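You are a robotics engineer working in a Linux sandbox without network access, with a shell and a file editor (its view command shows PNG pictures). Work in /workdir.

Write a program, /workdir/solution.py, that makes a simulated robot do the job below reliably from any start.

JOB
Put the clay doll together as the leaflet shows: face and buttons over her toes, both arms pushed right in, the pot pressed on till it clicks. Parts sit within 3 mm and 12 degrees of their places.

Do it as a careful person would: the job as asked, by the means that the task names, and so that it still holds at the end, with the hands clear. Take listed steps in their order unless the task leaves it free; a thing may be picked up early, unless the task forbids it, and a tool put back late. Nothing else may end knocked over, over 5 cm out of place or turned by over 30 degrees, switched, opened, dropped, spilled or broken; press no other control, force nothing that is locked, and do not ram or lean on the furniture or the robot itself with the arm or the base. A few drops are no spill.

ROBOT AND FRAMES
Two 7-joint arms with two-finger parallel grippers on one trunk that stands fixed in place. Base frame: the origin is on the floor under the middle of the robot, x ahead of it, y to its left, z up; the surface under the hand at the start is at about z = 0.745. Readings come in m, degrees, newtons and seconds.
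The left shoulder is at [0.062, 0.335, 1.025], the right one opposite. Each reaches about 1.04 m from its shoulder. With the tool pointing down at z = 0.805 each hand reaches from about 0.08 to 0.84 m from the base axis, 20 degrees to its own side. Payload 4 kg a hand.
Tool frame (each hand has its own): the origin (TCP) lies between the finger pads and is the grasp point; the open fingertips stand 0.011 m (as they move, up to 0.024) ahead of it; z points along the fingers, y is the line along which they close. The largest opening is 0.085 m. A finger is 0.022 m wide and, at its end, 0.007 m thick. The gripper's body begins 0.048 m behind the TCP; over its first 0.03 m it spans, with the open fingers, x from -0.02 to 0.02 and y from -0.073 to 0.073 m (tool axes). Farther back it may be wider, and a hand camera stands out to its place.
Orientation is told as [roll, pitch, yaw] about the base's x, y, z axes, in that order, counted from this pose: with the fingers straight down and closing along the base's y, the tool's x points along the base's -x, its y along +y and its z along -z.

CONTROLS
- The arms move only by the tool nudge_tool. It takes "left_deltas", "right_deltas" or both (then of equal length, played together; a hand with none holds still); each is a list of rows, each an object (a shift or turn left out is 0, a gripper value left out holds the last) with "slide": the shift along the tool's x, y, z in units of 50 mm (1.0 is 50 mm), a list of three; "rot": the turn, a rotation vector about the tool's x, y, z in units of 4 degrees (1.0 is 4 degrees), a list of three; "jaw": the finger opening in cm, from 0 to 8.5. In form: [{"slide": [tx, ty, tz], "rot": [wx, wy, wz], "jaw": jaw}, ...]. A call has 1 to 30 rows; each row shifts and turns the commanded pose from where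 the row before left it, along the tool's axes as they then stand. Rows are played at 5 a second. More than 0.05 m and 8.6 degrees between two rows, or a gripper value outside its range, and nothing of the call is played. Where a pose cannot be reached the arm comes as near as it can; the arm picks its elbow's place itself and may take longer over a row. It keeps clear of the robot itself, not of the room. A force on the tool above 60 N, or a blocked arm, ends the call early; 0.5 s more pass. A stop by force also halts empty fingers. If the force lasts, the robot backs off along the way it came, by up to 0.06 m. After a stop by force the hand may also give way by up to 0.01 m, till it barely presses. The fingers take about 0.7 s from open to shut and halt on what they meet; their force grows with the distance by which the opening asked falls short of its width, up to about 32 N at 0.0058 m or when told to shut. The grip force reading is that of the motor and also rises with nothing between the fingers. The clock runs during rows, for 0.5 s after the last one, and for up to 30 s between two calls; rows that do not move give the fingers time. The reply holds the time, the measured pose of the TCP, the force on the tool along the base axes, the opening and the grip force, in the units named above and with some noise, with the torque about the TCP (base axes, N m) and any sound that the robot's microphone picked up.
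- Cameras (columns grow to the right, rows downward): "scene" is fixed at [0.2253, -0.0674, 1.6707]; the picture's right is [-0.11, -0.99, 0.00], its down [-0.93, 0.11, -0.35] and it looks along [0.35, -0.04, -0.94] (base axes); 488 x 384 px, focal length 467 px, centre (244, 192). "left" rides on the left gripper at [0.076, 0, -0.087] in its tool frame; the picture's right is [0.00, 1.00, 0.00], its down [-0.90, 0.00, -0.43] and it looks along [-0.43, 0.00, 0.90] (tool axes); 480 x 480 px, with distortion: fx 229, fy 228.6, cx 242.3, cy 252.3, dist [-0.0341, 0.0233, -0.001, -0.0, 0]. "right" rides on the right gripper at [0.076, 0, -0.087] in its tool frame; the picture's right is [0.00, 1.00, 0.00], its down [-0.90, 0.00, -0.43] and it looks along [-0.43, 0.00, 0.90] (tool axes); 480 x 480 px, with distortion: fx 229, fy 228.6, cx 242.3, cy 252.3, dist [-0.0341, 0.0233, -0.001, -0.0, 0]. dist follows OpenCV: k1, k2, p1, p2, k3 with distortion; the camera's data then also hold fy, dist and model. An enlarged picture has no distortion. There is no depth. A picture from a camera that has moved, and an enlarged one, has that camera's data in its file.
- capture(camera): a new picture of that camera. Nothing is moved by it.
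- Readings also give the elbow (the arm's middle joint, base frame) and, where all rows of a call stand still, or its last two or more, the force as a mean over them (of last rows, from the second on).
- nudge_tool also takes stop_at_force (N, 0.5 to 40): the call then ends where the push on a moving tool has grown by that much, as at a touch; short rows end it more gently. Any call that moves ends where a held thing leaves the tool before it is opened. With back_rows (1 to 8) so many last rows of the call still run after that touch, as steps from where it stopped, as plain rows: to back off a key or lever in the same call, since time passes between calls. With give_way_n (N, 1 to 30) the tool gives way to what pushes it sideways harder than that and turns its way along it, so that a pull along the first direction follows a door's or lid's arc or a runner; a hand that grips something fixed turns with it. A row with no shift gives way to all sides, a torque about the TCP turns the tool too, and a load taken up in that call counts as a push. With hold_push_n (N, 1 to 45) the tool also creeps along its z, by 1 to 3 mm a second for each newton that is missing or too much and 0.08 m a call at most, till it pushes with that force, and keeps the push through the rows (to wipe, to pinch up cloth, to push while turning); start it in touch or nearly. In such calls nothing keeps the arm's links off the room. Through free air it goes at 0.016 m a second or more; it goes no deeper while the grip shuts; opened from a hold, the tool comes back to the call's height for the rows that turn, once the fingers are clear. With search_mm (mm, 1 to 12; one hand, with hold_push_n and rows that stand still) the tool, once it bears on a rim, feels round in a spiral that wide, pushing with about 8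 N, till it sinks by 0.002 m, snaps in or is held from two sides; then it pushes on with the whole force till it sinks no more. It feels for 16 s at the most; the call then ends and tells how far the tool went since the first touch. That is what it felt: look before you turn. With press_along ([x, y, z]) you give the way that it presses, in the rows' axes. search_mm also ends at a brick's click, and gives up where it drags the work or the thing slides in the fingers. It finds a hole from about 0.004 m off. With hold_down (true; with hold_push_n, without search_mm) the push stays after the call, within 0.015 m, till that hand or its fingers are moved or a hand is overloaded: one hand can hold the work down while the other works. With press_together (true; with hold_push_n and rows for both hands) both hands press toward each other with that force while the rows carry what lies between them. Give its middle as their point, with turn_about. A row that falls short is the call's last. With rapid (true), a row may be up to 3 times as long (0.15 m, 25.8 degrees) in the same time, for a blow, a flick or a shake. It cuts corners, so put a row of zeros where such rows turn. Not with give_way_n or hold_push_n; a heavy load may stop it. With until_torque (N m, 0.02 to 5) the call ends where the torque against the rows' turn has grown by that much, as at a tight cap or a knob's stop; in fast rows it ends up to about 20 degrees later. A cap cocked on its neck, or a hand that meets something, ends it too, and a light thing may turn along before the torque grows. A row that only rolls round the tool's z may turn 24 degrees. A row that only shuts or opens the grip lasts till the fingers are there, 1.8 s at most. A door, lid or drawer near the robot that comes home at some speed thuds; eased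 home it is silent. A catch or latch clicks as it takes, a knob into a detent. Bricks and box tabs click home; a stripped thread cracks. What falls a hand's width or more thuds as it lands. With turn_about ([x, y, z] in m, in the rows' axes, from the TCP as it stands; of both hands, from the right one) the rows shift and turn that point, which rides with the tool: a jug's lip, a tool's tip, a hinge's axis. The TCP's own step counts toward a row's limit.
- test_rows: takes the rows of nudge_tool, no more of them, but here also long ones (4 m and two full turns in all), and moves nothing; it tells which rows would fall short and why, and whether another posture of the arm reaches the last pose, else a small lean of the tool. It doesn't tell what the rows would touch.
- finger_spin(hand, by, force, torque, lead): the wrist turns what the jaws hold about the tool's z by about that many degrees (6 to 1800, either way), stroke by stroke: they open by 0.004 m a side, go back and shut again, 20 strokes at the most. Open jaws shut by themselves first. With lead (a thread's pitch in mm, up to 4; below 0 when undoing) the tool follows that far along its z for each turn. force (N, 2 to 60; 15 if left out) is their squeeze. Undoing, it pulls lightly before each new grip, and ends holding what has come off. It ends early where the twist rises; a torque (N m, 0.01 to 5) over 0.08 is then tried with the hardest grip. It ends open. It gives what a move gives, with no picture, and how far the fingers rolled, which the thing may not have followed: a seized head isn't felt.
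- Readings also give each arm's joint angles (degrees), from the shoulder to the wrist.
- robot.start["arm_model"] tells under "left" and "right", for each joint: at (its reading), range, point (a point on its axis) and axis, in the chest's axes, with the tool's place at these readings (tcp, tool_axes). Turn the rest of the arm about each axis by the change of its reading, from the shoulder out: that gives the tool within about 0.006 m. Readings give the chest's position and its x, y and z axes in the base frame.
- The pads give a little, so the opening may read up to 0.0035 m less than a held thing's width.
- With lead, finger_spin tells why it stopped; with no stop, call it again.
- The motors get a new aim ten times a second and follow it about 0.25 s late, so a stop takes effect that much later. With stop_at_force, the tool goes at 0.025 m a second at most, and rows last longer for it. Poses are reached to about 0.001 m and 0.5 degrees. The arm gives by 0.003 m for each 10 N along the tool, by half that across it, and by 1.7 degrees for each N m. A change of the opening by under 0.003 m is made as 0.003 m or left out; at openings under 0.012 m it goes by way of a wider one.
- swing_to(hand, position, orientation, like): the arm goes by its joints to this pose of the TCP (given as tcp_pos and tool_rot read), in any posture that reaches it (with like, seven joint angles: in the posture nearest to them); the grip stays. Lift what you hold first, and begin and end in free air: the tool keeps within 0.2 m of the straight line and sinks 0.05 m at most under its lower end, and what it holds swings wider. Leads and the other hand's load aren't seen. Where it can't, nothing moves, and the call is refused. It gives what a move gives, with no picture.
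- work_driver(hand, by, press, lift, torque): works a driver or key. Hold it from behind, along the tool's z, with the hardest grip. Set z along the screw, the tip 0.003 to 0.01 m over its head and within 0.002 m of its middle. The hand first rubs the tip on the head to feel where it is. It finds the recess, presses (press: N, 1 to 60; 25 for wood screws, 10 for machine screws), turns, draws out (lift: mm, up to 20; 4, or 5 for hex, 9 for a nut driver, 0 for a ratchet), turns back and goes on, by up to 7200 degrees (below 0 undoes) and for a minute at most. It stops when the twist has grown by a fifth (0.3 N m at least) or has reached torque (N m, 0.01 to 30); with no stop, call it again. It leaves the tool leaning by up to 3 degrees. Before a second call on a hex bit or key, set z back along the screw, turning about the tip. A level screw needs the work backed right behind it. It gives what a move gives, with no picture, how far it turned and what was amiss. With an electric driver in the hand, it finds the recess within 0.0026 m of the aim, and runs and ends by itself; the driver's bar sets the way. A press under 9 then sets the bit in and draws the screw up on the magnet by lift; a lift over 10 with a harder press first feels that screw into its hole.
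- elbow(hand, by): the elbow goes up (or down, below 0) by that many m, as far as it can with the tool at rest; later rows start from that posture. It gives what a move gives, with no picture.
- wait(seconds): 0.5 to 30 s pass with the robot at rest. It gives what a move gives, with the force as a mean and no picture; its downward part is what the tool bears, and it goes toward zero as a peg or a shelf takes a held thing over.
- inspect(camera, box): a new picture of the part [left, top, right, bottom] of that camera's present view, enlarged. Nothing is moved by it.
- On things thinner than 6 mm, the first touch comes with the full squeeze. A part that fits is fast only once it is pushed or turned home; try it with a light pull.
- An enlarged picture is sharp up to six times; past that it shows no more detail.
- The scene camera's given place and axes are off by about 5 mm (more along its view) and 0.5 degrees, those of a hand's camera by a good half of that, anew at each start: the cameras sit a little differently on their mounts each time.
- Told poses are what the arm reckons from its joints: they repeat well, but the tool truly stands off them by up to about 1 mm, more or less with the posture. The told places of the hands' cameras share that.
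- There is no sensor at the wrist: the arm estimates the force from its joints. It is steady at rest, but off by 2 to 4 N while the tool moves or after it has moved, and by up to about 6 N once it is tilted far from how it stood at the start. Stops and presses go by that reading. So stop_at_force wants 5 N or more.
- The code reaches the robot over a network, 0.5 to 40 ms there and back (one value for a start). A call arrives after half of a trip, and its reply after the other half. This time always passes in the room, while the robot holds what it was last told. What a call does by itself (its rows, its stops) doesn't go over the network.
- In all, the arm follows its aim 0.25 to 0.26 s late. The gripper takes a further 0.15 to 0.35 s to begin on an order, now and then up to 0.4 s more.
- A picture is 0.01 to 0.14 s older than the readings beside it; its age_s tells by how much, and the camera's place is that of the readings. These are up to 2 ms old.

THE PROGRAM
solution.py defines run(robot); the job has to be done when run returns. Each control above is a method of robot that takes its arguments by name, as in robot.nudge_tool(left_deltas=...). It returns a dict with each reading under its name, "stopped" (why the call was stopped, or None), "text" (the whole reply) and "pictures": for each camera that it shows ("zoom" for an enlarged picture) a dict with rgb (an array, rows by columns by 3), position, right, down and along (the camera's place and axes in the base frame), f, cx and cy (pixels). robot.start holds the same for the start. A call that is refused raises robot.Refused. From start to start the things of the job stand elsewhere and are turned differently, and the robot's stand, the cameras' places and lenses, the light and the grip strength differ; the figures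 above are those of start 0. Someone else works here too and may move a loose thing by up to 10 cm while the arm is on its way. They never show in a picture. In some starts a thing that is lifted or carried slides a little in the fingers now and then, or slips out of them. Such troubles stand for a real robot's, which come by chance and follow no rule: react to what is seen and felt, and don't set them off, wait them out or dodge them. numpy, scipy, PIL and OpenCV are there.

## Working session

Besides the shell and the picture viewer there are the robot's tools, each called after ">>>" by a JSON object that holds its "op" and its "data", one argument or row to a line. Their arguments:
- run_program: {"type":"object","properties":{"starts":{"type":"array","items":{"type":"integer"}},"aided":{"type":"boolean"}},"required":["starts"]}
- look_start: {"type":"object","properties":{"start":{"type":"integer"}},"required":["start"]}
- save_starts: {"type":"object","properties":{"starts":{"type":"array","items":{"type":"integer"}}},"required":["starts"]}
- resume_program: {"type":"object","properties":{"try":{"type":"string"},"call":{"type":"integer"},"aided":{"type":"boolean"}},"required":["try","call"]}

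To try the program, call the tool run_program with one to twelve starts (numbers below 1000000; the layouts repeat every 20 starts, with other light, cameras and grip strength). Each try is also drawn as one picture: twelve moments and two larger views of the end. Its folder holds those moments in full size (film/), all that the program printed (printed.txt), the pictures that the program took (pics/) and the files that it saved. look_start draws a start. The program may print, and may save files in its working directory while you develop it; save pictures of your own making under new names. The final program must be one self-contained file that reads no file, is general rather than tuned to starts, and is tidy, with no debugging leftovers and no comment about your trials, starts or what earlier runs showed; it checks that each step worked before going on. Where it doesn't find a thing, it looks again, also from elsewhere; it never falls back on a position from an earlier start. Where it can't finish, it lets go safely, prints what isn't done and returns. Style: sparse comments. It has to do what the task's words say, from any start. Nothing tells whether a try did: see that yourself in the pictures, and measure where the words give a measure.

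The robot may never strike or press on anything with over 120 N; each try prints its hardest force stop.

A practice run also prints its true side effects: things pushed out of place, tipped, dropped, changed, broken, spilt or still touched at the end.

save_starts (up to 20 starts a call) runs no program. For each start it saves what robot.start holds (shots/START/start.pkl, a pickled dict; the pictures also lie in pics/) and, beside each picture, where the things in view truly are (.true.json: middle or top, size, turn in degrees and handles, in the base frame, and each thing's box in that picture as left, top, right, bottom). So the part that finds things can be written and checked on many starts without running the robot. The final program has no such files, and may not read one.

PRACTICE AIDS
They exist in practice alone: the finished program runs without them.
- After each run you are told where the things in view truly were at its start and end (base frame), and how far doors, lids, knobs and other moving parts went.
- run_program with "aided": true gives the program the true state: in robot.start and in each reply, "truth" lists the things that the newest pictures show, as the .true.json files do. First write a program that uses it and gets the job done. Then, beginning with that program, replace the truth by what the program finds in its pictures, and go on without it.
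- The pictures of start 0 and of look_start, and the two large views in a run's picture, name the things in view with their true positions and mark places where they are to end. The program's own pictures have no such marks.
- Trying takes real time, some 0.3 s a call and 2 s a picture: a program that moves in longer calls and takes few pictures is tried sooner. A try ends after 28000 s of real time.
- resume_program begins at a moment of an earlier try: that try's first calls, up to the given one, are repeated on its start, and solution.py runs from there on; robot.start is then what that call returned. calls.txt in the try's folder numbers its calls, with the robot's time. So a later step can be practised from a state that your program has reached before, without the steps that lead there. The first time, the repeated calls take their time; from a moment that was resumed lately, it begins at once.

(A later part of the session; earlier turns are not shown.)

```bash
cd /workdir && cat src/j_fit.py
```

```text
# ---------------------------------------------------------------- putting parts on

HARDEST_PUSH = 42


class Squeeze:
    """Both hands close in on the doll from her sides. They share the way as given, so that she stays where she is."""

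    def __init__(self, job, shares, lifts=0):
        self.job, self.shares = job, np.array(shares) / sum(shares)
        self.inward = np.array([-arm.side * job.bodice.T[:3, 1] for arm in job.arms])
        self.start = self.tips + np.outer(lifts, EZ)
        self.unloaded = [shifted(arm.aim, -tip) for arm, tip in zip(job.arms, self.tips)]

    @property
    def tips(self):
        return np.array([apply(arm.tool, 20 * MM * EZ) for arm in self.job.arms])

    @property
    def gain(self):
        return ((self.tips - self.start) * self.inward).sum()

    @property
    def push(self):
        return (np.array([arm.free_force - arm.force for arm in self.job.arms]) * self.inward).sum() / 2

    def play(self, plans):
        arms = self.job.arms
        reply = self.job.call("nudge_tool", **{f"{arm.name}_deltas": arm.rows(plan) for arm, plan in zip(arms, plans)})
        try:
            arms[0].check(reply, plans[0][-1])
        finally:
            arms[1].check(reply, plans[1][-1])

    def close_in(self, way, wiggle=0):
        """Steers both hands back to their lines, and goes on as far as they are in line with each other."""
        plans, misses = [], self.start + self.gain * self.shares[:, None] * self.inward - self.tips
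        way *= np.clip(1.3 - np.linalg.norm(misses[0] - misses[1]) / (1.2 * MM), 0.25, 1)
        for arm, miss, inward, share in zip(self.job.arms, misses, self.inward, self.shares):
            goal = shifted(arm.aim, miss * [0.6, 0.5, 0.8] + way * inward)
            plans.append([shifted(goal, share * wiggle * turn(inward, a) @ EZ) for a in range(0, 360, 72) if wiggle] + [goal])
        self.play(plans)

    def ease_off(self):
        for left in (3, 2, 1):
            self.play([[shifted(arm.aim, (shifted(T, tip) - arm.aim)[:3, 3] / left)]
                       for arm, T, tip in zip(self.job.arms, self.unloaded, self.tips)])


class Fitting:
    """One hand puts the part that it holds on the doll. The other one watches, and holds the doll where needed."""

    def __init__(self, job, arm):
        self.job, self.arm, self.helper, self.part = job, arm, job.other(arm), arm.load
        self.entry = self.part.depth + 4 * MM
        self.side_views, self.own_views, self.braced = [], [], False
        self.free_force = arm.free_force

    @property
    def outward(self):
        return self.job.seat(self.part)[:3, :3] @ self.part.outward

    @property
    def mouth(self):
        """Points around the place where the part first meets the doll."""
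        return apply(self.job.seat(self.part), (self.part.depth - PEG) * self.part.outward + 12 * MM * directions(20))

    def station(self, out):
        """The tool's pose when the part is so far out of its seat."""
        return shifted(self.job.seat(self.part), out * self.outward) @ self.arm.grip

    def beside(self):
        """The tool's pose short of the entry, with the part out of its camera's way to the doll."""
        arm, T = self.arm, self.station(self.entry + 6 * MM)
        way = unit(T[:3, :3] @ (arm.mount[:3, 3] - 0.05 * EZ) * [1, 1, 0]) * (min(self.part.mesh.radius, 0.03) + 0.025)
        poses = np.array([shifted(T, turn(EZ, angle) @ way) for angle in (0, 45, -45, 90, -90, 135, -135, 180)])
        obstacles = self.job.obstacles([self.part])
        return next((T for T in poses[np.isfinite(arm.chain.postures(poses)[1])]
                     if obstacles.room(T, arm.opening, arm.carried) > 4 * MM), T)

    def measure(self):
        """Finds the part and the doll in both hands' pictures."""
        job, part = self.job, self.part
        now = [hand.look(np.vstack([part.points, self.mouth])).of([part]) for hand in (self.arm, self.helper)]
        now[1].T = self.side_views[0].T
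        follow(now, part)
        self.fit_views([view.of(job.doll, [part]) for view in now], (1.5, 0.6, 0.3))
        if not present(now, part):
            raise Trouble(f"the {part.name} has slid in the fingers")
        self.arm.hold(part)
        return now

    def fit_views(self, now, reaches):
        pivot = pose(self.mouth.mean(0))
        plays = [Play([self.part], 2, 5, pose(self.part.centre)), Play(self.side_views + now[1:], 1.5, 0.2, pivot),
                 Play(self.own_views + now[:1], 0, 0.1, pivot), *self.job.doll_plays()]
        fit(self.own_views + self.side_views + now, plays, reaches)

    def line_up(self):
        job, arm, helper, outward = self.job, self.arm, self.helper, self.outward
        arm.grip = job.facing(arm, self.part, arm.grip[None])[0]
        sight = unit(self.mouth.mean(0) - apply(self.station(self.entry), arm.mount[:3, 3]))
        if arm.side * (arm.tool - job.plinth.T)[1, 3] < 0.05:
            job.park(helper, arm)
        helper.open(0.085)
        job.take_view(helper, self.mouth, lambda rays: 10 * (rays @ outward + 0.15) ** 2 + 6 * (rays @ sight) ** 2,
                      [self.station(self.entry), self.station(0), self.beside()])
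        self.side_views = [job.check_doll(helper), helper.look(self.mouth, 15 * MM).of(job.doll)]
        job.travel(arm, self.beside())
        self.own_views = [job.whole_doll(arm), arm.look(self.mouth, 15 * MM).of(job.doll)]
        self.fit_views([], (4, 2, 1, 0.5))
        self.measure()
        if job.lowest(arm) is None:
            raise Trouble(f"the {self.part.name} has turned in the fingers")
        arm.move(self.station(self.entry + 6 * MM), 0.01)
        self.centre()

    def centre(self):
        self.arm.move(self.station(self.entry), 2 * MM, pause=2)
        for _ in range(4):
            meant = self.station(self.entry)
            self.arm.settle(meant, 0.4 * MM, 2)
            self.measure()
            distance, angle = gap(*(T @ inv(self.arm.grip) for T in (meant, self.station(self.entry))))
            if distance < 0.7 * MM and angle < (4 if self.part.flat else 2):
                before = self.arm.force
                self.arm.settle(self.station(self.entry), 0.3 * MM, 3)
                self.free_force = (before + self.arm.force) / 2
                return
        raise Trouble(f"the {self.part.name} won't line up")

    @property
    def push(self):
        return (self.arm.force - self.free_force) @ self.outward

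    @property
    def out(self):
        return (self.arm.tool - self.station(0))[:3, 3] @ self.outward

    def step(self, way, offset=0, steering=0.5):
        """Goes in by a way, steering the tool's reading onto the part's line."""
        arm, outward = self.arm, self.outward
        miss = (self.station(self.out) - arm.tool)[:3, 3] + offset
        arm.move(shifted(arm.aim, steering * miss - way * outward), 4 * MM)

    def advance(self, end, step, offset=0):
        """Goes in till the part is so far out of its seat. False where it is held back."""
        for _ in range(60):
            if self.out < end + 0.5 * MM:
                return True
            self.step(min(self.out - end, step), offset)
            if self.push > 5:
                break
        return False

    def thread(self):
        """Lowers the part over the rod. Where it catches on the square shoulder, it is tried a little aside."""
        shoulder, end = ROD_SHOULDER - self.part.place[2], self.job.lowest(self.arm) or 8 * MM
        for k in range(12):
            offset = turn(EZ, 137.5 * k) @ EX * 0.3 * MM * np.sqrt(k)
            if self.advance(shoulder - 5 * MM, 1.2 * MM, offset):
                self.advance(end, 8 * MM, offset)
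            if self.out < end + 1.5 * MM:
                return
            self.step(-5 * MM, offset)
        raise Trouble(f"the {self.part.name} catches on the rod")

    def press(self):
        """Pushes the pot on till it clicks, and eases off."""
        self.advance(self.part.depth - 4 * MM, MM)
        clicks = self.job.clicks
        for _ in range(30):
            if self.job.clicks > clicks or self.push > HARDEST_PUSH:
                break
            self.step(MM, steering=0)
        self.step(MM, steering=0)
        for _ in range(6):
            if self.push > 2:
                self.step(-0.45 * MM * self.push, steering=0)

    def start_peg(self):
        """Works an arm's peg into its socket as far as the grip bears: that on the limb less than that on the shoulder."""
        def slip():
            held = self.part.T
            follow([self.arm.look(self.part.points).of([self.part])], self.part, 2)
            return (self.part.T - held)[:3, 3] @ self.outward

        holding = np.array([arm is self.arm for arm in self.job.arms])
        squeeze, before = Squeeze(self.job, holding, 0.3 * MM * holding), slip()
        for _ in range(25):
            squeeze.close_in(1.5 * MM, 2 * MM * (squeeze.push > 6 and squeeze.gain < 3 * MM))
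            if squeeze.push > 14 or squeeze.gain > (PEG if self.arm.opening > 11.5 * MM else 3 * MM):
                break
        squeeze.ease_off()
        if squeeze.gain + before - slip() < 1.8 * MM:
            raise Trouble(f"the {self.part.name}'s peg won't go in")

    def brace(self):
        """The helper takes the bodice by its front and back."""
        job, helper = self.job, self.helper
        grips, widths, risks = job.bodice.grips
        k = np.flatnonzero(np.abs(grips[:, 0, 1]) > 0.9)
        tools, width = job.bodice.T @ grips[k], widths[k[0]]
        pushing = apply(self.station(-2 * MM), gripper(self.arm.opening).cloud)
        costs = job.grip_costs(helper, job.obstacles([job.bodice], self.arm, [pushing]), tools, widths[k], 0 * EZ)
        if np.isinf(costs).all():
            raise Trouble("there is no way to hold the doll")
        job.come_to_doll(helper, tools[(costs + risks[k]).argmin()], width + SLACK)
        self.braced = True
        helper.shut()

    def carry_out(self):
        self.line_up()
        try:
            if self.part.side:
                self.advance(PEG - 1.5 * MM, MM)
                self.brace()
                self.start_peg()
            elif self.part.snaps:
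                self.press()
            else:
                self.thread()
            self.job.let_go(self.arm)
        finally:
            if self.arm.load:
                self.arm.move(self.station(self.entry + 6 * MM), 4 * MM)
            if self.braced:
                self.job.let_go(self.helper)


class Job(Handler):
    def come_to_doll(self, arm, T, opening):
        """Takes a hand to a pose at the doll, as its own camera sees her."""
        arm.open(opening)
        self.travel(arm, backed(T, STANDOFF))
        view = arm.look(self.bodice.points, 25 * MM).of(self.doll)
        told = view.T
        fit([view], [Play([view], 1.5, 0)], (4, 2, 1, 0.5))
        if np.mean([agreement([view], thing) for thing in self.doll[1:6:2]]) < 0.35:
            self.plinth.lost = True
            raise Trouble("the doll isn't where it was")
        arm.move(told @ inv(view.T) @ T, 6 * MM)
        arm.settle(arm.aim, 0.3 * MM, 3)
        arm.free_force = arm.force

    def press_arms(self):
        """Presses both arms home. One hand holds the raised limb behind the shoulder, the other pushes with shut fingers."""
        outs = [max(self.misfit(part)[0], 0.5 * MM) for part in self.parts[-2:]]
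        at_doll = []
        try:
            for arm, part, spot, opening in zip(self.arms, self.parts[-2:], ((0, 11.6, 6), (0, -13, 7.5)), (0.02, 0)):
                ends = pose(apply(part.T, np.multiply(spot, MM)), self.bodice.T[:3, :3] @ aim(-90 * part.side, 77, True))
                self.come_to_doll(arm, backed(ends, fingertip(5 * MM)), opening)
                at_doll.append(arm)
            self.arms[0].shut()
            if self.arms[0].opening < 5 * MM:
                self.parts[-2].lost = True
                raise Trouble("the fingers missed the raised arm")
            sags = [(self.seat(part) - part.T)[2] @ [*6 * MM * part.outward, 1] for part in self.parts[-2:]]
            squeeze, gains = Squeeze(self, np.add(outs, [0, 1.5 * MM]), sags), []
            for _ in range(60):
                squeeze.close_in(1.8 * MM)
                gains.append(squeeze.gain)
                stalled = len(gains) > 3 and gains[-1] - gains[-4] < 0.5 * MM and gains[-1] > sum(outs)
                if squeeze.push > (28 if stalled else HARDEST_PUSH) or gains[-1] > sum(outs) + 8 * MM:
                    break
            squeeze.ease_off()
        finally:
            for arm in at_doll[::-1]:
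                self.let_go(arm)

    def put_on(self, part):
        """One attempt to get a part on the doll, from wherever it is."""
        if self.plinth.lost:
            self.find_doll()
        if part.lost:
            self.park(*self.arms)
            self.check_seat(self.free_hand(self.plinth.centre), part)
        if part in self.doll:
            return
        if part.lost:
            self.find(part)
        arm = next((arm for arm in self.arms if arm.load), None) or self.pick(part)
        self.check_load(arm)
        for _ in range(3):
            if arm.attempts > 1 or self.lowest(arm) is None:
                self.hand_over(arm)
                arm = self.other(arm)
        if self.lowest(arm) is None:
            self.put_down(arm)
            raise Trouble(f"no grip on the {part.name} leads to the doll")
        arm.attempts += 1
        Fitting(self, arm).carry_out()
        self.park(arm)
        self.check_seat(self.other(arm), part)
        if part not in self.doll:
            raise Trouble(f"the {part.name} isn't on the doll")

    def finish(self):
        """One attempt to get both arms right in, with the pot still in its place."""
        for part in self.parts[-3:]:
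            self.insist(self.put_on, part)
        self.press_arms()
        self.park(*self.arms)
        loose = [part.name for part in self.parts[-3:] if not self.check_seat(self.free_hand(self.plinth.centre), part)]
        if loose:
            raise Trouble(f"not right home: {', '.join(loose)}")

    def insist(self, step, *parts, tries=10):
        """Repeats a step till it works: each time from rest, and less keen on the grips that were tried."""
        for left in reversed(range(tries)):
            grips = [arm.grip for arm in self.arms]
            try:
                return step(*parts)
            except Trouble as trouble:
                if not left:
                    raise
                print(f"Trying again: {trouble}.")
            for part, (arm, grip) in product(parts, zip(self.arms, grips)):
                if arm.grip is not grip:
                    part.distrust(arm.grip)
            self.withdraw()

    def withdraw(self):
        for arm in 2 * sorted(self.arms, key=lambda arm: arm.load is not None):
            with suppress(Trouble):
                self.park(arm)

    def assemble(self):
        self.insist(self.survey, tries=3)
        for part in self.parts:
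            self.insist(self.put_on, part)
        self.insist(self.finish, tries=4)

    def stand_clear(self):
        self.withdraw()
        for arm in self.arms:
            if arm.load:
                with suppress(Trouble):
                    self.put_down(arm)
        self.withdraw()


def run(robot):
    job = Job(robot)
    try:
        job.assemble()
        print("The doll is together.")
    except Trouble as trouble:
        missing = [part.name for part in job.parts if part not in job.doll]
        print(f"Not done: {', '.join(missing) or 'pressing the arms right in'} ({trouble}).")
    finally:
        job.stand_clear()
```

```bash
cd /workdir && cat src/e_vision.py
```

```text
# ---------------------------------------------------------------- vision

def camera_pose(picture):
    axes = np.stack([picture["right"], picture["down"], picture["along"]], 1)
    return pose(picture["position"], Rotation.from_matrix(axes).as_matrix())


def lookup(image, xy):
    """Interpolated values of an image at points (..., 2); 0 outside of it."""
    flat = np.asarray(xy, np.float32).reshape(-1, 2)
    padded = np.resize(flat, (-(-len(flat) // 1024), 1024, 2))
    values = cv2.remap(image, padded, None, cv2.INTER_LINEAR).reshape(padded.size // 2, -1)[:len(flat)]
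    return values.reshape(xy.shape[:-1] + image.shape[2:])


def likeness(rgb):
    """For each known colour, how like it the pixels are: from -1 to 1."""
    r, g, b = np.moveaxis(np.float32(rgb) + 3, -1, 0)
    chroma, brightness = 3 * (r - g + 1j * (g - b)) / (r + g + b), np.maximum(np.maximum(r, g), b) / 255
    maps = np.empty((len(COLOURS), *r.shape), np.float32)
    for k, (first, last, width, (low, high)) in enumerate(COLOURS.values()):
        way = complex(*last) - complex(*first)
        d = (chroma - complex(*first)) / way
        like = np.exp(-0.5 * np.minimum(np.abs(d - d.real.clip(0, 1)) * abs(way) / width, 6) ** 2)
        lit = (0.5 + 8 * np.minimum(brightness - low, high - brightness)).clip(0, 1)
        maps[k] = 2.2 * lit * like / (like + 0.1) - 1
    return maps


class View:
    """An undistorted picture with its camera's pose."""

    def __init__(self, picture, T, gains=1, screens=()):
        self.T, self.gains, self.screens = T, gains, list(screens)
        self.f, self.c = picture["f"], np.array([picture["cx"], picture["cy"]]) - 0.5
        self.rgb = np.ascontiguousarray(picture["rgb"], np.uint8)
        if picture.get("dist") is not None:
            K = np.array([[self.f, 0, self.c[0]], [0, self.f, self.c[1]], [0, 0, 1]])
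            lens = K * [1, picture["fy"] / self.f, 1]
            self.rgb = cv2.undistort(self.rgb, lens, np.array(picture["dist"], float), None, K)
        self.size = np.array(self.rgb.shape[1::-1])
        self.groups = []

    def reduced(self, by):
        rgb = cv2.resize(self.rgb, None, fx=1 / by, fy=1 / by, interpolation=cv2.INTER_AREA)
        cx, cy = (self.c + 0.5) / by
        return View({"rgb": rgb, "f": self.f / by, "cx": cx, "cy": cy}, self.T, self.gains, self.screens)

    def of(self, *groups):
        """Sets what is to be fitted in this view: lists of things that are matched together."""
        self.groups = [list(group) for group in groups]
        return self

    @cached_property
    def grain(self):
        tone = np.sqrt(cv2.GaussianBlur(self.rgb.astype(np.float32), (0, 0), 1.0) + 6)
        gx, gy = cv2.Scharr(tone, -1, 1, 0) / 32, cv2.Scharr(tone, -1, 0, 1) / 32
        return np.dstack([(gx * gx - gy * gy).sum(2), 2 * (gx * gy).sum(2)])

    @cached_property
    def likeness(self):
        return likeness(cv2.GaussianBlur(self.rgb, (0, 0), 0.8) * self.gains)

    def project(self, points):
        p = (points - self.T[:3, 3]) @ self.T[:3, :3]
        return self.f * p[..., :2] / np.maximum(p[..., 2:], 1e-3) + self.c

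    def rays(self, pixels):
        d = (np.asarray(pixels, float) - self.c) / self.f
        return unit(np.concatenate([d, np.ones_like(d[..., :1])], -1) @ self.T[:3, :3].T)

    def on_level(self, pixels, z):
        d = self.rays(pixels)
        return self.T[:3, 3] + d * (z - self.T[2, 3]) / np.minimum(d[..., 2:], -1e-3)

    def inside(self, pixels, border=4):
        return ((pixels > border) & (pixels < self.size - 1 - border)).all(-1)

    def hidden(self, points):
        """Which points are hidden: by the fitted things as they stand now, by all else as it stood at the time."""
        fitted = [thing for group in self.groups for thing in group]
        hidden = np.zeros(len(points), bool)
        for thing, T in [*((thing, thing.T) for thing in fitted), *(s for s in self.screens if s[0] not in fitted)]:
            back = inv(T)
            hidden[~hidden] = thing.mesh.hides(apply(back, self.T[:3, 3]), apply(back, points[~hidden]))
        return hidden

    def unexplained(self, sought):
        """1 where the picture shows nothing known but the bare board or table, else 0."""
        mask = np.ones(self.rgb.shape[:2], np.uint8)
        for thing, T in self.screens:
            if thing is not sought:
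                mesh = thing.mesh
                corners = apply(T, mesh.vertices)[mesh.quads[mesh.colours != list(COLOURS).index("purple")]]
                ahead = ((corners - self.T[:3, 3]) @ self.T[:3, 2] > 0.02).all(1)
                for quad in np.rint(self.project(corners[ahead])).astype(np.int32):
                    cv2.fillConvexPoly(mask, quad, 0)
        return cv2.erode(mask, None).astype(np.float32)

    def edginess(self, pixels, normals):
        """How steeply the picture changes along the normals, and not across them."""
        g = lookup(self.grain, pixels)
        nx, ny = normals[..., 0], normals[..., 1]
        along = g[..., 0] * (nx * nx - ny * ny) + g[..., 1] * 2 * nx * ny
        return np.sqrt(np.maximum(0, 3 * along - 2 * np.hypot(g[..., 0], g[..., 1])))

    def outline(self, thing, count=320):
        """Visible points on a thing's outlines and creases, and their normals in the picture."""
        mesh, T = thing.mesh, thing.T
        eye = apply(inv(T), self.T[:3, 3])
        facing = (((eye - mesh.middles) * mesh.normals).sum(1) > 0)[mesh.flanks]
        edges = np.flatnonzero((facing[:, 0] != facing[:, 1]) | (mesh.sharp & facing[:, 0]))
        ends = self.project(apply(T, mesh.vertices))[mesh.edges[edges]]
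        lengths = np.minimum(np.linalg.norm(ends[:, 1] - ends[:, 0], axis=1), 3000)
        marks = np.arange(1, lengths.sum(), 2.5)
        k = np.searchsorted(np.cumsum(lengths), marks).clip(0, len(lengths) - 1)
        share = (1 - (np.cumsum(lengths)[k] - marks) / lengths[k])[:, None]
        corners = mesh.vertices[mesh.edges[edges[k]]]
        points = apply(T, corners[:, 0] * (1 - share) + corners[:, 1] * share)
        keep = np.flatnonzero(self.inside(self.project(points)))
        keep = keep[::max(1, len(keep) // count)]
        k, points = k[keep], points[keep]
        normals = unit(ends[k, 1] - ends[k, 0])[:, ::-1] * [-1, 1] * np.where(facing[edges[k], :1], 1, -1)
        seen = ~self.hidden(points + 0.08 * MM * normals @ self.T[:3, :2].T)
        return points[seen], normals[seen]

    def match(self, pixels, normals, reach):
        """Where an outline lies in the picture: first shifted as a whole, then point by point."""
        if reach > 3:
            steps = np.linspace(-reach, reach, 2 * int(min(reach / 1.4, 22)) + 1)
            shifts = np.stack(np.meshgrid(steps, steps), -1).reshape(-1, 1, 2)
            e = self.edginess(pixels[::2] + shifts, normals[::2])
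            score = (e / (e + 0.15)).mean(1) * (1 - 0.15 * (shifts[:, 0] ** 2).sum(1) / reach ** 2)
            pixels = pixels + shifts[score.argmax()]
        width = np.clip(reach / 2, 1.2, 4)
        offsets = np.arange(-20, 21) * 0.4
        line = pixels[:, None] + offsets[:, None] * normals[:, None]
        along = normals[:, None, ::-1] * [-1, 1]
        e = sum(self.edginess(line + t * along, normals[:, None]) for t in (-1.5, 0, 1.5)) / 3
        before, middle, after = e[:, :-2], e[:, 1:-1], e[:, 2:]
        strength = ((middle >= before) & (middle > after)) * middle ** 2 / (middle ** 2 + 0.1 ** 2)
        best = np.arange(len(e)), (strength * np.exp(-0.5 * (offsets[1:-1] / width) ** 2)).argmax(1)
        fine = 0.2 * (before[best] - after[best]) / np.minimum(before[best] + after[best] - 2 * middle[best], -1e-9)
        offset = offsets[1:-1][best[1]] + fine.clip(-0.2, 0.2)
        return pixels + offset[:, None] * normals, strength[best] * (np.abs(offset) < 2.5 * width)

    def support(self, thing):
        """For each visible point of a thing's outline, whether the picture has an edge there."""
        points, normals = self.outline(thing)
        if len(points) < 10:
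            return np.zeros(0, bool)
        pixels = self.project(points)
        found, strength = self.match(pixels, normals, 3)
        allowed = 0.8 + 0.1 * MM * self.f / np.linalg.norm(points - self.T[:3, 3], axis=1)
        return (np.linalg.norm(found - pixels, axis=1) < allowed) & (strength > 0.4)


def agreement(views, thing):
    """The share of a thing's outline that the pictures bear out."""
    support = np.concatenate([view.support(thing) for view in views])
    return support.sum() / max(len(support), 30)


def colouring(views, thing):
    """The share of a thing's visible surface that has its colour in the pictures."""
    points, colours, _, _ = thing.mesh.looks
    points, right = apply(thing.T, points + thing.mesh.centre), []
    for view in views:
        pixels = view.project(points)
        seen = view.inside(pixels) & ~view.hidden(points)
        column, row = np.rint(pixels[seen]).astype(int).T
        like = likeness(cv2.GaussianBlur(view.rgb, (0, 0), 0.8)[row, column] * view.gains)
        right.extend(like[colours[seen], np.arange(len(row))] > -0.5)
    return np.sum(right) / max(len(right), 10)


def present(views, thing):
    edges = agreement(views, thing)
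    return edges > 0.35 and edges + 0.5 * colouring(views, thing) > 0.65


class Play:
    """How far some things or views may shift (mm) and turn (degrees) together: in a frame, or each in its own."""

    def __init__(self, members, mm, degrees, frame=None):
        self.members, self.frame = list(members), frame
        self.spread = np.concatenate([np.ones(3) * mm * MM, np.radians(np.ones(3) * degrees)]) + 1e-7

    def slopes(self, member, points, gradients):
        if member not in self.members:
            return np.zeros((len(points), 6))
        F = member.T if self.frame is None else self.frame
        return np.hstack([gradients @ F[:3, :3], np.cross(points - F[:3, 3], gradients) @ F[:3, :3]])

    def move(self, step):
        for member in self.members:
            F = member.T if self.frame is None else self.frame
            T = F @ twist(step) @ inv(F) @ member.T
            member.T = pose(T[:3, 3], Rotation.from_matrix(T[:3, :3]).as_matrix())


def misfits(view, group, plays, reach):
    """For points of a group's outline: how the plays move them, their distance from an edge, its weight and noise."""
    outlines = [view.outline(thing) for thing in group]
    points, normals = (np.vstack(pieces) for pieces in zip(*outlines))
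    if len(points) < 15:
        return None
    pixels = view.project(points)
    scale = (points - view.T[:3, 3]) @ view.T[:3, 2] / view.f
    found, strength = view.match(pixels, normals, reach / np.median(scale))
    gradients = np.column_stack([normals, -((pixels - view.c) * normals).sum(1) / view.f]) @ view.T[:3, :3].T
    cuts = np.cumsum([len(outline[0]) for outline in outlines])[:-1]
    pieces = list(zip(group, np.split(points, cuts), np.split(gradients, cuts)))
    slopes = [np.vstack([play.slopes(*piece) for piece in pieces]) - play.slopes(view, points, gradients)
              for play in plays]
    return np.hstack(slopes), ((pixels - found) * normals).sum(1) * scale, strength, np.hypot(0.6 * scale, 0.06 * MM)


def fit(views, plays, reaches=(3, 1.5, 0.7, 0.3)):
    """Moves things and views within their plays till the outlines lie on edges; reaches (mm) say how far to look."""
    stiffness = np.concatenate([play.spread for play in plays]) ** -2.0
    moved = np.zeros(len(stiffness))
    for reach in np.array(reaches) * MM:
        rows = [row for view in views for group in view.groups if (row := misfits(view, group, plays, reach))]
        if not rows:
            return
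        J, errors, strength, noise = (np.concatenate(column) for column in zip(*rows))
        step = np.zeros(len(moved))
        for k in range(7):
            width = np.maximum(noise, reach * 0.55 ** k)
            weights = 0.12 * strength / (width ** 2 + (errors + J @ step) ** 2) * np.sqrt(width / noise)
            step = -np.linalg.solve(J.T @ (J * weights[:, None]) + np.diag(stiffness),
                                    J.T @ (errors * weights) + stiffness * moved)
        moved += step
        for play, part in zip(plays, step.reshape(-1, 6)):
            play.move(part)


def follow(views, thing, mm=3, degrees=8):
    """Refits a thing that may have moved a little, searching wider while that does better. False if it is gone."""
    start, results = thing.T, []
    small = [view.reduced(2).of([thing]) for view in views]
    for reaches in ((), (3, 2, 1), (8, 4, 2, 1.5, 1)):
        thing.T = start
        fit(small, [Play([thing], mm, degrees, pose(thing.centre))], reaches)
        fit(views, [Play([thing], np.divide(mm, 2), np.divide(degrees, 2), pose(thing.centre))], (1, 0.5, 0.3))
        results.append((agreement(views, thing) - 0.005 * len(reaches), thing.T))
        if results[-1][0] > 0.8:
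            break
    thing.T = best_of(results)
    return present(views, thing)


def colour_scores(mesh, view, maps, R, centres):
    """For many poses of a mesh (axes and centre): the area that shows the right colour, less that which doesn't."""
    points, colours, sides, shown = mesh.looks
    toward = np.einsum("ni,nij->nj", unit(view.T[:3, 3] - centres), R)
    blend = np.maximum(0, toward @ sides.T - 0.93)
    pixels = view.project(points @ R.transpose(0, 2, 1) + centres[:, None])
    column, row = np.rint(pixels).astype(int).clip(0, view.size - 1).transpose(2, 0, 1)
    return ((blend / blend.sum(1, keepdims=True)) @ shown * maps[colours, row, column]).sum(1) / shown.sum(1).mean()


def likely_poses(thing, views, centre, count):
    """Distinct poses near a place in which a thing's colours suit the pictures, with their scores."""
    rng = np.random.default_rng(0)
    maps = [np.minimum(view.likeness, 1.2 * view.unexplained(thing) - 0.2) for view in views]

    def scores(R, centres):
        return sum(colour_scores(thing.mesh, *pair, R, centres) for pair in zip(views, maps)) / len(views)

    for scatter, kept in ((8 * MM, 15), (0.7 * MM, 45)):
        R, centres = Rotation.random(2000, rng).as_matrix(), centre + scatter * rng.normal(size=(2000, 3))
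        best = np.argsort(-scores(R, centres))[:kept]
        for size in 0.85 ** np.arange(12):
            steps = size * rng.normal(size=(kept * 16, 6)) * (np.arange(kept * 16) % 16 > 0)[:, None]
            R = Rotation.from_rotvec(0.2 * steps[:, 3:]).as_matrix() @ np.repeat(R[best], 16, 0)
            centres = np.repeat(centres[best], 16, 0) + (MM + scatter / 4) * steps[:, :3]
            score = scores(R, centres)
            best = score.reshape(kept, 16).argmax(1) + 16 * np.arange(kept)
        centre = centres[score.argmax()]
    found = []
    for k in best[np.argsort(-score[best])]:
        T = pose(centres[k] - R[k] @ thing.mesh.centre, R[k])
        if all(gap(T, other)[1] > 14 for other, _ in found):
            found.append((T, score[k]))
    return found[:count]


def best_of(results):
    return max(results, key=lambda result: result[0])[1]


def recognise(thing, views, centre):
    """Sets a thing's pose from two close views of a place."""
    views = [view.of([thing]) for view in views]
    small = [view.reduced(2).of([thing]) for view in views]
    results = []
    for thing.T, colours in likely_poses(thing, small, centre, 8):
        fit(small, [Play([thing], 5, 30, pose(thing.centre))], (2, 1.5, 1, 1))
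        fit(views, [Play([thing], 3, 10, pose(thing.centre))], (0.8, 0.5))
        results.append((agreement(views, thing) + 0.7 * colours, thing.T))
    thing.T = best_of(results)
    fit(views, [Play([thing], 3, 10, pose(thing.centre)), Play(views[1:], 0.5, 0)], (1.5, 0.5, 0.3))
    T, results = thing.T, []
    for angle in range(0, 90, 5) if thing.turns == 4 else [0]:
        thing.T = T @ pose(R=turn(EZ, angle))
        fit(views, [Play([thing], 2, 5, pose(thing.centre))], (0.5, 0.3))
        results.append((agreement(views, thing), thing.T))
    thing.T = best_of(results)


def table_grid(spacing):
    return np.stack(np.meshgrid(np.arange(0.12, 1, spacing), np.arange(-0.7, 0.7, spacing), [0], indexing="ij"), -1)[:, :, 0]


def sightings(thing, views, board):
    """Places where a patch of the thing's size shows its colours, the likeliest first."""
    mesh, spacing = thing.mesh, 2.5 * MM
    _, colours, _, shown = mesh.looks
    shares = np.bincount(colours, shown.sum(0), len(COLOURS)) / shown.sum()
    radius = np.sqrt(shown.sum(1).mean() / np.pi) / spacing
    grid = table_grid(spacing) + (TABLE + BOARD[2] / 2 + min(np.ptp(mesh.vertices, axis=0).min() / 2, 15 * MM)) * EZ
    sums = 0
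    for view in views:
        like = view.likeness[shares > 0.15].max(0).clip(0, 1)
        busy = (np.linalg.norm(view.grain, axis=2) > 0.1).astype(np.float32)
        layers = np.dstack([like, busy, np.ones_like(like)]) * view.unexplained(thing)[..., None]
        sums += lookup(layers, view.project(grid))

    def mean(layer, width):
        blurred = cv2.GaussianBlur(sums, (0, 0), width * radius)
        return blurred[..., layer] / (blurred[..., 2] + 0.15)

    score = (mean(0, 0.5) - 1.4 * mean(0, 2)) * np.minimum(1, 8 * mean(1, 0.8))
    wide = np.ones((int(3 * radius),) * 2, np.uint8)
    too_large = cv2.morphologyEx((mean(0, 0.3) > 0.25).astype(np.uint8), cv2.MORPH_OPEN, wide)
    score *= 1 - 0.7 * cv2.dilate(too_large, wide)
    off_board = np.maximum(0, np.abs(apply(inv(board.T), grid)) - BOARD)[..., :2]
    score *= (score > 0.03) / (1 + (off_board ** 2).sum(2) / 0.08 ** 2)
    places = []
    while len(places) < 3 and score.max() > 0:
        places.append(grid.reshape(-1, 3)[score.argmax()])
        score[np.linalg.norm(grid - places[-1], axis=2) < mesh.radius + 15 * MM] = 0
    return places
```

```bash
cd /workdir && cat src/d_shapes.py dbg.py lib0.py build.sh lg tb sm
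```

```text
# Sizes are in mm. A part's origin is the middle of its underside (an arm's: the root of its peg); she faces -x.
HOLE = 3.3
BOARD = np.array([125, 270, 10]) * MM
FAR = 25 * MM
SOCKET = np.array([0, 16.5, 21.75])
SEATS = {"skirt": (50, 125), "bodice": (50, 205), "necklace": (-55, 125), "belt": (-55, 205),
         "head": (-55, -120), "pad": (-55, -205), "pot": (50, -120)}
ROD_SHOULDER, ROD_TIP, PEG = 153 * MM, 160 * MM, 10 * MM


def toes():
    return [(ball((-33.7, y, 15.6), (4.8, 4.6, 4.3), 16), "skin") for y in (-7, 7)]


def make_plinth():
    disc = lathe([(0, 0), (38, 0), (40, 1.5), (40, 11.1), (38.1, 14), (0, 14)], 48)
    rod = lathe([(-3, 14), (-3, 152.2), (-2.15, 153), (2.15, 153), (2.15, 159), (1.1, 160), (0, 160)], 16)
    return Mesh((disc, "green"), (rod, "wood"), *toes())


def make_skirt():
    wall = smooth([(28.2, 0), (28.1, 10), (26.7, 20), (23.7, 30), (19.5, 40), (13.6, 50)], 13)
    grid = lathe([(-HOLE, 50), (-HOLE, 0), *wall, (-HOLE, 50)], 72)
    pleats = np.cos(12 * np.arctan2(grid[2, :, 1], grid[2, :, 0])) * smooth([0.8, 0.3, 0], 13)[:, None]
    grid[2:-1, :, :2] *= 1 + (pleats / wall[:, :1])[..., None]
    return Mesh((grid, ["dark"] + ["blue"] * 14))


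def make_ring(radius, height, colour, trim):
    wall = [(radius - 1.5, 0), (radius, 1.5), (radius, height - 1.5), (radius - 1.5, height)]
    return Mesh((lathe([(-HOLE, height), (-HOLE, 0), *wall, (-HOLE, height)]), ["dark"] + [colour] * 5), *trim)


def make_bodice():
    wall = [*smooth([(13.75, 0), (15.55, 9), (16.6, 18), (16.85, 24.9)], 8), (13.05, 32)]
    grid = lathe([(-HOLE, 32), (-HOLE, 0), *wall, (-HOLE, 32)])
    grid[2:-1, :, 0] *= 0.77
    socket = lathe([(-2.83, SOCKET[1]), (0, SOCKET[1] + 1)], 4)
    sockets = [(socket @ turn(EX, a).T + SOCKET[2] * EZ, "dark") for a in (-90, 90)]
    buttons = [(ball((-x, 0, 6 + 6 * k), 1.6), "gold") for k, x in enumerate((11.6, 12.05, 12, 11.65))]
    return Mesh((grid, ["dark"] + ["crimson"] * 10), *sockets, *buttons)


def make_head():
    flat = np.arccos(17 / 19.25)
    a = np.linspace(np.pi - flat, flat, 15)
    girth = 19.05 * np.sin(a) - 0.6 * (a < 0.9)
    skull = lathe([(-HOLE, 34), (-HOLE, 0), *zip(girth, 17 + 19.25 * np.cos(a)), (-HOLE, 34)])
    ring = lathe([(1, 0)], 48)[0]
    hairline = np.interp(np.degrees(np.arccos(-ring[:, 0])), [0, 30, 60, 82.5, 105, 180], [42, 57, 79, 116, 119, 135])
    a = np.radians(np.linspace(hairline, 30.3, 12))[..., None]
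    hair = 19.8 * np.sin(a) * ring + (16.7 + 19.1 * np.cos(a)) * EZ
    pearls = [(ball([19.1, 0, 14] + 8.2 * turn(EX, 22.5 * k) @ EY, 1.4, 8), "white") for k in range(16)]
    return Mesh((skull, ["dark"] + ["skin"] * 16), (hair, "black"), (ball((21.5, 0, 14), 7.35, 20), "black"), *pearls)


def make_pot():
    belly = smooth([(7.9, 0), (13.4, 5), (14.85, 11), (13.15, 17), (8.85, 21.35)], 11)
    profile = [(0, 8), (2.4, 8), (2.4, 0), *belly, (10.65, 25), (8.35, 25), (0, 25)]
    return Mesh((lathe(profile), ["dark"] * 2 + ["ochre"] * 13 + ["skin"]))


def make_arm(side, knots, bangle):
    line, fine = smooth(knots, 14), smooth(knots, 201)
    along = turn(EX, -90 * side).T
    sleeve = lathe([(0, 0), (5.1, 0), (6.5, 2.5), (6.9, 6), (6.05, 9), (3.5, 12), (0, 12.8)], 24) @ along
    peg = lathe([(0, -10), (-1.6, -10), (-2.5, -9), (-2.5, 0)], 4) @ along
    return Mesh((sleeve, "crimson"), (peg, "wood"), (tube(line, np.linspace(4.3, 3.65, 14)), "skin"),
                (tube(fine[list(bangle)], [4.4, 4.4]), "gold"), (ball(line[-1], 4.4, 16), "skin"))


def make_board():
    rings = [(125, 270, -10), (125, 270, 0), (119, 264, 0), (0, 0, 0)]
    slab = np.array([[(x, y, z), (-x, y, z), (-x, -y, z), (x, -y, z)] for x, y, z in rings], float)
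    seat = lathe([(8, 0), (8, 8), (2, 8), (2, 17), (0, 17)], 20)
    seats = [(seat + (*spot, 0), "wood") for spot in SEATS.values()]
    return Mesh((slab, ["wood", "wood", "purple"]), (block((41, -213, 0), (59, -187, 56.6)), "wood"), *seats)


def make_leaflet():
    """Origin: the middle of its foot."""
    return Mesh((block((0, -210, 0), (3, 210, 297)) @ turn(EY, 28).T + 2 * EZ, "white"))


def make_finger():
    """Origin: the middle of the pad's end; y points out of the grip."""
    a = np.radians(np.linspace(0, 90, 5))
    side = np.vstack([[10.9, 0, -37.3], np.stack([6.2 + 4.7 * np.cos(a), 0 * a, 4.7 * (np.sin(a) - 1)], 1)])
    rim = np.vstack([side * [-1, 1, 1], side[::-1]])
    middle = 0 * rim + rim.mean(0)
    return Mesh((np.array([middle, rim, rim + 6.6 * EY, middle + 6.6 * EY]), "black"))


def fingertip(opening):
    """How far the fingers' ends stand ahead of the TCP."""
    return np.sqrt(0.0575 ** 2 - (opening / 2 - 0.0056) ** 2) - 0.0331


class Gripper:
    """The hand at one opening, as prisms with rounded corners in the tool's frame; it is alike on both sides."""

    def __init__(self, opening):
        w, t = opening / MM / 2, fingertip(opening) / MM
        pad = [((-11, w, t - 37.3), (11, w + 6.6, t), 1, 0)]
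        finger = [((-8, w + 6.6, t - 45), (8, w + 13.5, t - 5), 1, 0), ((-15, w - 1, -48), (15, w + 35, t - 38), 1, 0),
                  ((-20, w / 2 + 3.5, -48), (20, w + 14, t - 42), 1, 0)]
        body = [((-20, -74, -80), (20, 74, -47), 1, 0), ((-20, -64, -100), (20, 64, -80), 1, 0),
                ((-39, -39, -135), (39, 39, -95), 2, 39), ((-48, -48, -260), (48, 48, -135), 2, 48),
                ((-68, -68, -365), (68, 68, -260), 2, 68), ((-54, -22, -122), (-28, 22, -81), 1, 0),
                ((62, -17, -120), (102, 17, -80), 1, 12), ((30, -8, -135), (75, 8, -105), 1, 0),
                ((30, -48, -170), (75, 48, -138), 1, 0)]

        low, high, axes, radii = zip(*pad, *finger, *body)
        low, high, radii = np.array(low) * MM, np.array(high) * MM, np.array(radii) * MM
        alongs = np.eye(3)[list(axes)]
        middles, halves = (low + high) / 2, (high - low) / 2 - (1 - alongs) * radii[:, None]
        self.middles, self.halves = (np.float32(values.T[..., None]) for values in (middles, halves))
        self.axes, self.radii, self.margins = np.array(axes), radii, np.repeat([0.3, 1, 3, 5], [1, 1, 2, len(body)]) * MM
        pieces = []
        a = np.radians([1, 45, 89] + np.arange(0, 360, 90)[:, None]).reshape(-1, 1)
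        for middle, half, along, radius in zip(middles, halves, alongs, radii):
            out = np.cos(a) * EX + np.sin(a) * np.cross(along, EX)
            ring = (half * np.sign(out) + radius * out)[::1 if radius else 3]
            ends = np.array([0 * ring - half * along, ring - half * along, ring + half * along, 0 * ring + half * along])
            pieces += [((middle * [1, side, 1] + ends) / MM, "black") for side in ((1, -1) if middle[1] else (1,))]
        self.mesh = Mesh(*pieces)
        self.cloud = np.vstack([Mesh(*pieces[:4]).cloud(3 * MM), Mesh(*pieces[4:]).cloud(14 * MM)])

    def room(self, points):
        """How far the points, in the tool's frame, stay outside of the hand and its margins; FAR at the most."""
        x, y, z = points[:, 0], np.abs(points[:, 1]), points[:, 2]
        near = (z < 0.025 + FAR) & (y < 0.08 + FAR) & (np.abs(x) < np.where(z < -0.05, 0.105, 0.025) + FAR)
        d = np.abs(np.float32([x[near], y[near], z[near]])[:, None] - self.middles) - self.halves
        k, n = np.nonzero(d.max(0) < FAR + (self.radii + self.margins)[:, None])
        across = outside(d[0, k, n], d[3 - self.axes[k], k, n]) - self.radii[k]
        return (outside(across, d[self.axes[k], k, n]) - self.margins[k]).min(initial=FAR)


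def outside(a, b):
    """The signed distance from a corner region, given those from its two sides."""
    return np.where((a > 0) & (b > 0), np.sqrt(a * a + b * b), np.maximum(a, b))


@lru_cache(None)
def gripper_in_mm(opening):
    return Gripper(opening * MM)


def gripper(opening):
    return gripper_in_mm(round(opening / MM))

# ---- development only
import resource,time,pickle,traceback,sys
np.set_printoptions(precision=2,suppress=True,linewidth=200)
D=dict(cell=None,n=0,calls=0,verbose=0,pics=1,truth={})
def log(*a): print(f"[{D['calls']} {D['cell'].readings['time']:.0f}s]",*a,flush=True)
def ypr(T): return Rotation.from_matrix(T[:3,:3]).as_euler('xyz',degrees=True)
def draw(v):
    im=(255*(v.rgb[...,::-1]/255.)**.75).astype(np.uint8).copy()
    for g in v.groups:
      for t in g:
        for p,o in zip(v.project(v.outline(t)[0]),v.support(t)): cv2.circle(im,tuple(np.rint(p*8).astype(int)),6,(0,255,0) if o else (255,255,0),-1,cv2.LINE_AA,3)
    return im
def shot(views,tag):
    if not D['pics']: return
    ims=[cv2.resize(draw(v),(480,480)) for v in views];cols=min(len(ims),6);ims+=[ims[0]*0]*(-len(ims)%cols)
    cv2.imwrite(f"d{D['calls']:04d}_{D['n']:03d}_{tag.replace(' ','_')}.jpg",np.vstack([np.hstack(ims[k:k+cols]) for k in range(0,len(ims),cols)]));D['n']+=1
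def tru(t):
    for n,x in D['truth'].items():
        if n.endswith(t.name): return f"TRUE d{(t.centre-x['centre'])*1000} yaw {x['yaw']+90} tilt {x['tilt']}"
    return ''
def desc(t): return f"{t.name} {t.T[:3,3]*1000} {ypr(t.T)} {tru(t)}"
def wrap(owner,name,after=None,before=None):
    f=owner[name] if isinstance(owner,dict) else getattr(owner,name)
    def g(*a,**k):
        if before: before(*a,**k)
        try: r=f(*a,**k)
        except Trouble as e:
            if not hasattr(e,'told'): e.told=1;log('TROUBLE in',name,':',e);D['args']=[x for x in a if isinstance(x,np.ndarray)];save_state(D['cell'],'')
            raise
        if after: after(r,*a,**k)
        return r
    if isinstance(owner,dict): owner[name]=g
    else: setattr(owner,name,g)
wrap(Cell,'__init__',lambda r,s,*a:D.update(cell=s))
def _call(r,s,c,**k):
    D['calls']+=1
    for t in r.get('truth') or []: D['truth'][t['name']]=t
    ex={k:v for k,v in r.items() if k=='heard' or 'reach' in k or k=='stopped' and v}
    if ex: log('  !',c,ex)
wrap(Cell,'call',_call)
def _play(r,a,poses,jaw=None):
    if D['verbose'] or np.abs(a.force).max()>9 and sys._getframe(3).f_code.co_name not in('step','close_in') or sys._getframe(3).f_code.co_name=='draw_out' and np.abs(a.force).max()>4.5: log('   ',a.name[0],sys._getframe(2).f_code.co_name,len(poses),a.tool[:3,3]*1000,'off',(a.tool[:3,3]-a.aim[:3,3])*1000,f'{gap(a.tool,a.aim)[1]:.1f}','F',a.force,'w',a.opening)
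wrap(Arm,'play',_play)
def _travel(r,s,a,goal):
    q=a.chain.postures(goal[None]);z=goal[:3,2]
    if D['verbose']>=0: log('  travel',a.name,goal[:3,3]*1000,f'az {np.degrees(np.arctan2(z[1],z[0])):.0f} tilt {np.degrees(np.arccos(-z[2])):.0f} cam {goal[2,0]:.1f}',np.degrees(a.joints).round(),np.degrees(q[0][0]-a.joints).round(),q[1])
wrap(Cell,'travel',_travel)
wrap(Cell,'take_view')
def _present(r,views,t):
    log('present' if r else 'ABSENT',f'{agreement(views,t):.2f} {colouring(views,t):.2f}',desc(t));shot(views,t.name)
wrap(globals(),'present',_present)
wrap(globals(),'sightings',lambda r,t,views,l:(log('sightings',t.name,np.array(r)*1000),shot(views,'over')))
wrap(Lookout,'calibrate',lambda r,s,a:(log('trim',a.name,a.trim[:3,3]*1000,ypr(a.trim),np.array([agreement([v],g[0]) for v in r for g in v.groups])),shot(r,'fingers')))
wrap(Lookout,'inspect_kit',lambda r,s,f:[log('trim',a.name,a.trim[:3,3]*1000,ypr(a.trim)) for a in s.arms]+[])
wrap(Lookout,'find_leaflet',lambda r,s,views:(log(desc(s.board),desc(s.leaflet)),shot([v.of([s.leaflet],[s.board]) for v in views],'leaflet')))
def _rel(now,f,*k):
    s=f.job;p=f.part;R=inv(s.seat(p))@p.T;views=f.own_views+f.side_views+now
    log('  REL',R[:3,3]*1000,ypr(R),'doll',ypr(s.plinth.T)[2].round(1),tru(s.plinth));shot(views,'rel')
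wrap(Fitting,'measure',_rel)
def _step(r,f,way,offset=0,steering=0):
    a=f.arm;m=(a.tool-f.station(f.out))[:3,3]*1000;x=''
    if f.part.side and D['truth']:
        b,p=D['truth']['doll bodice'],D['truth'][f.part.name];x=f"bod {(b['centre']-f.job.parts[2].centre)*1000} t{b['tilt']} rel {np.subtract(p['centre'],b['centre'])*1000} H {f.helper.force} tilt {p['tilt']} yaw {p['yaw']-b['yaw']:.0f} w {a.opening*1000:.1f} by {(b['centre']-f.job.parts[2].centre)[1]*1000:.0f}"
    log(f'   out {f.out*1000:.1f} push {f.push:.1f} miss',m.round(1),f'{gap(a.tool,f.station(0))[1]:.1f} F',a.force,x)
wrap(Fitting,'step',_step)
def _close(r,q,way,wiggle=0):
    j=q.job;x='';T=D['truth']
    if T:
        b=T['doll bodice'];x=f"t{b['tilt']} y{b['yaw']+90:.0f} "+' '.join(f"{np.subtract(T[n]['centre'],b['centre'])*1000} t{T[n]['tilt']} y{T[n]['yaw']-b['yaw']:.0f}" for n in('raised arm','lowered arm') if np.linalg.norm(np.subtract(T[n]['centre'],b['centre']))<.07)
    log(f"   gain {q.gain*1000:.1f} push {q.push:.1f}{'~' if wiggle else ''}",*((q.tips-q.start)*1000).round(1),*[f'{a.opening*1000:.1f}' for a in j.arms],x)
wrap(Squeeze,'close_in',_close)
def _grasp(s,a,p,g,w,play):
    z=(p.T@g)[:3,2];log('GRASP',p.name,a.name,f'az {np.degrees(np.arctan2(z[1],z[0])):.0f} tilt {np.degrees(np.arccos(-z[2])):.0f}','axis',g[:3,1],'centre in tool',apply(inv(g),p.mesh.centre)*1000)
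wrap(Handler,'grasp',lambda r,s,a,*k:log('  shut',a.opening,a.force),_grasp)
import glob,os
def save_state(j,tag):
    st=dict(start=j.robot.start,readings={k:v for k,v in j.readings.items() if k!='pictures'},things={t.name:(t.T,t.lost) for t in (j.board,j.leaflet,j.plinth,*j.parts)},
      doll=[t.name for t in j.doll],arms=[(a.aim,a.trim,a.gains,a.load and a.load.name,a.grip) for a in j.arms],calls=D['calls'],truth=D['truth'],args=D.get('args'))
    pickle.dump(st,open(f"state_{D['calls']}.pkl",'wb'));tag and log('=== SAVED',tag)
class Proxy:
    def __init__(s,r,start): s.r,s.start=r,start
    def __getattr__(s,k): return getattr(s.r,k)
def restore(st,robot):
    j=Job0(Proxy(robot,st['start']));j.readings.update(st['readings']);by={t.name:t for t in (j.board,j.leaflet,j.plinth,*j.parts)}
    for n,(T,l) in st['things'].items(): by[n].T,by[n].lost=T,l
    j.doll=[by[n] for n in st['doll']]
    for a,(a.aim,a.trim,a.gains,l,a.grip) in zip(j.arms,st['arms']): a.load=by.get(l)
    D.update(calls=st['calls'],truth=st['truth']);j.survey=lambda:None
    return j
wrap(Job,'survey',lambda r,j:save_state(j,'survey'))
wrap(Job,'put_on',lambda r,j,p:D.get('saved')==D['calls'] or (save_state(j,p.name),D.update(saved=D['calls'])))
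Job0=Job
def Job(robot):
    s=robot.start
    if s['time']<1: return Job0(robot)
    for f in sorted(glob.glob('/workdir/runs/*/state_*.pkl'),key=os.path.getmtime)[::-1]:
        st=pickle.load(open(f,'rb'));r=st['readings']
        if abs(r['time']-s['time'])<3 and all(np.abs(np.subtract(r[h+'_joint angles'],s[h+'_joint angles'])).max()<0.5 for h in HANDS):
            print('restored',f);return restore(st,robot)
    raise SystemExit('no state')
wrap(Lookout,'check_seat',lambda r,s,a,p:log('SEAT',p.name,r,np.array(s.misfit(p))*[1000,1000,1]))
for n in('put_down','hand_over','find','find_doll'): wrap(Job0,n,None,lambda *a,n=n:log('>>>',n.upper()))
wrap(Job0,'put_on');wrap(Fitting,'carry_out')
wrap(Fitting,'brace',lambda r,f:log('  braced',f.helper.opening,f.helper.force,f.arm.force))
run0=run
def run(robot):
    t=time.time();out=sys.stdout;sys.stdout=open('log.txt','w')
    try: run0(robot)
    except Exception: traceback.print_exc(file=sys.stdout);raise
    finally:
        sys.stdout.close();sys.stdout=out
        print(' | '.join(l.strip()[:70].replace('Trying again: ','') for l in open('log.txt') if l[0] not in '[ ')[-500:],f'{time.time()-t:.0f}s cpu {time.process_time():.0f}s {resource.getrusage(0).ru_maxrss//1024}MB')
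import re,pickle,glob,json,sys,time
for f in sorted(glob.glob('/workdir/src/*.py')): exec(compile(open(f).read(),f,'exec'))
from mont import mont
np.set_printoptions(precision=2,suppress=True,linewidth=200)
def draw(v,scale=1):
    im=cv2.resize((255*(v.rgb[...,::-1]/255.)**.75).astype(np.uint8),None,fx=scale,fy=scale,interpolation=cv2.INTER_CUBIC)
    for g in v.groups:
      for t in g:
        P=v.outline(t)[0];ok=v.support(t)
        for p,o in zip(v.project(P),ok): cv2.circle(im,tuple(np.rint(((p+.5)*scale-.5)*8).astype(int)),7,(0,255,0) if o else (255,255,0),-1,cv2.LINE_AA,3)
    return im
def truth(s): return {t['name']:t for k in('scene','left','right') for t in json.load(open(f'/workdir/shots/{s%20}/pics/000_{k}.true.json'))['things']}
class FakeRobot:
    class Refused(Exception): pass
def load(f):
    st=pickle.load(open(glob.glob('/workdir/runs/'+f)[0],'rb'));r=FakeRobot();r.start=st['start']
    j=Job(r);j.readings.update(st['readings']);by={t.name:t for t in (j.board,j.leaflet,j.plinth,*j.parts)}
    for n,(T,l) in st['things'].items(): by[n].T,by[n].lost=T,l
    j.doll=[by[n] for n in st['doll']]
    for a,(a.aim,a.trim,a.gains,l,a.grip) in zip(j.arms,st['arms']): a.load=by.get(l)
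    j.args=st.get('args')
    return j
def azt(T): z=T[:3,2];return f'az {np.degrees(np.arctan2(z[1],z[0])):.0f} tilt {np.degrees(np.arccos(-z[2])):.0f} cam {T[2,0]:.1f}'
#!/bin/bash
# build.sh [extra files]: solution.py = src/*.py + extras (none = final)
cd /workdir; cat src/*.py "$@" > solution.py; python3 -m py_compile solution.py; wc -l solution.py
#!/bin/bash
# lg run first last [exclude-regex]
f=$(ls -d /workdir/runs/$1* | head -1)/log.txt
awk -v a=$2 -v b=$3 '{n=substr($1,2)+0; if($1!~/^\[/) n=m; m=n; if(n>=a&&n<=b)print}' $f | grep -v -E "${4:-zzzz}" | sed -E 's/ +/ /g; s/\[ /[/g; s/ \]/]/g; s/TRUE //' | cut -c1-170
#!/bin/bash
# tr run [n before] [n after] [k-th trouble]: log around a trouble
/workdir/lg $1 0 9999 "${5:-zzzz}" | sed -E 's/bod.* t([0-9]) rel/t\1 rel/' | grep -v "^Trying" > /tmp/l.txt; n=$(grep -n TROUBLE /tmp/l.txt | sed -n "${4:-1}p" | cut -d: -f1); sed -n "$((n>${2:-8}?n-${2:-8}:1)),$((n+${3:-4}))p" /tmp/l.txt
#!/bin/bash
# sm NNN: summary of the end of each start of a run
for d in /workdir/runs/$1_start*; do f=$d/log.txt; [ -f $f ] || continue; echo "== $(basename $d) $(grep -c TROUBLE $f) troubles, $(grep -c HAND_OVER $f) handovers"; (grep gain $f | tail -1; grep SEAT $f | tail -2 | cut -d' ' -f4- | tr '\n' ' '; echo) | sed -E 's/ +/ /g; s/\[ /[/g; s/ \]/]/g; s/^\[[0-9]+ [0-9]+s\] //'; done
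```

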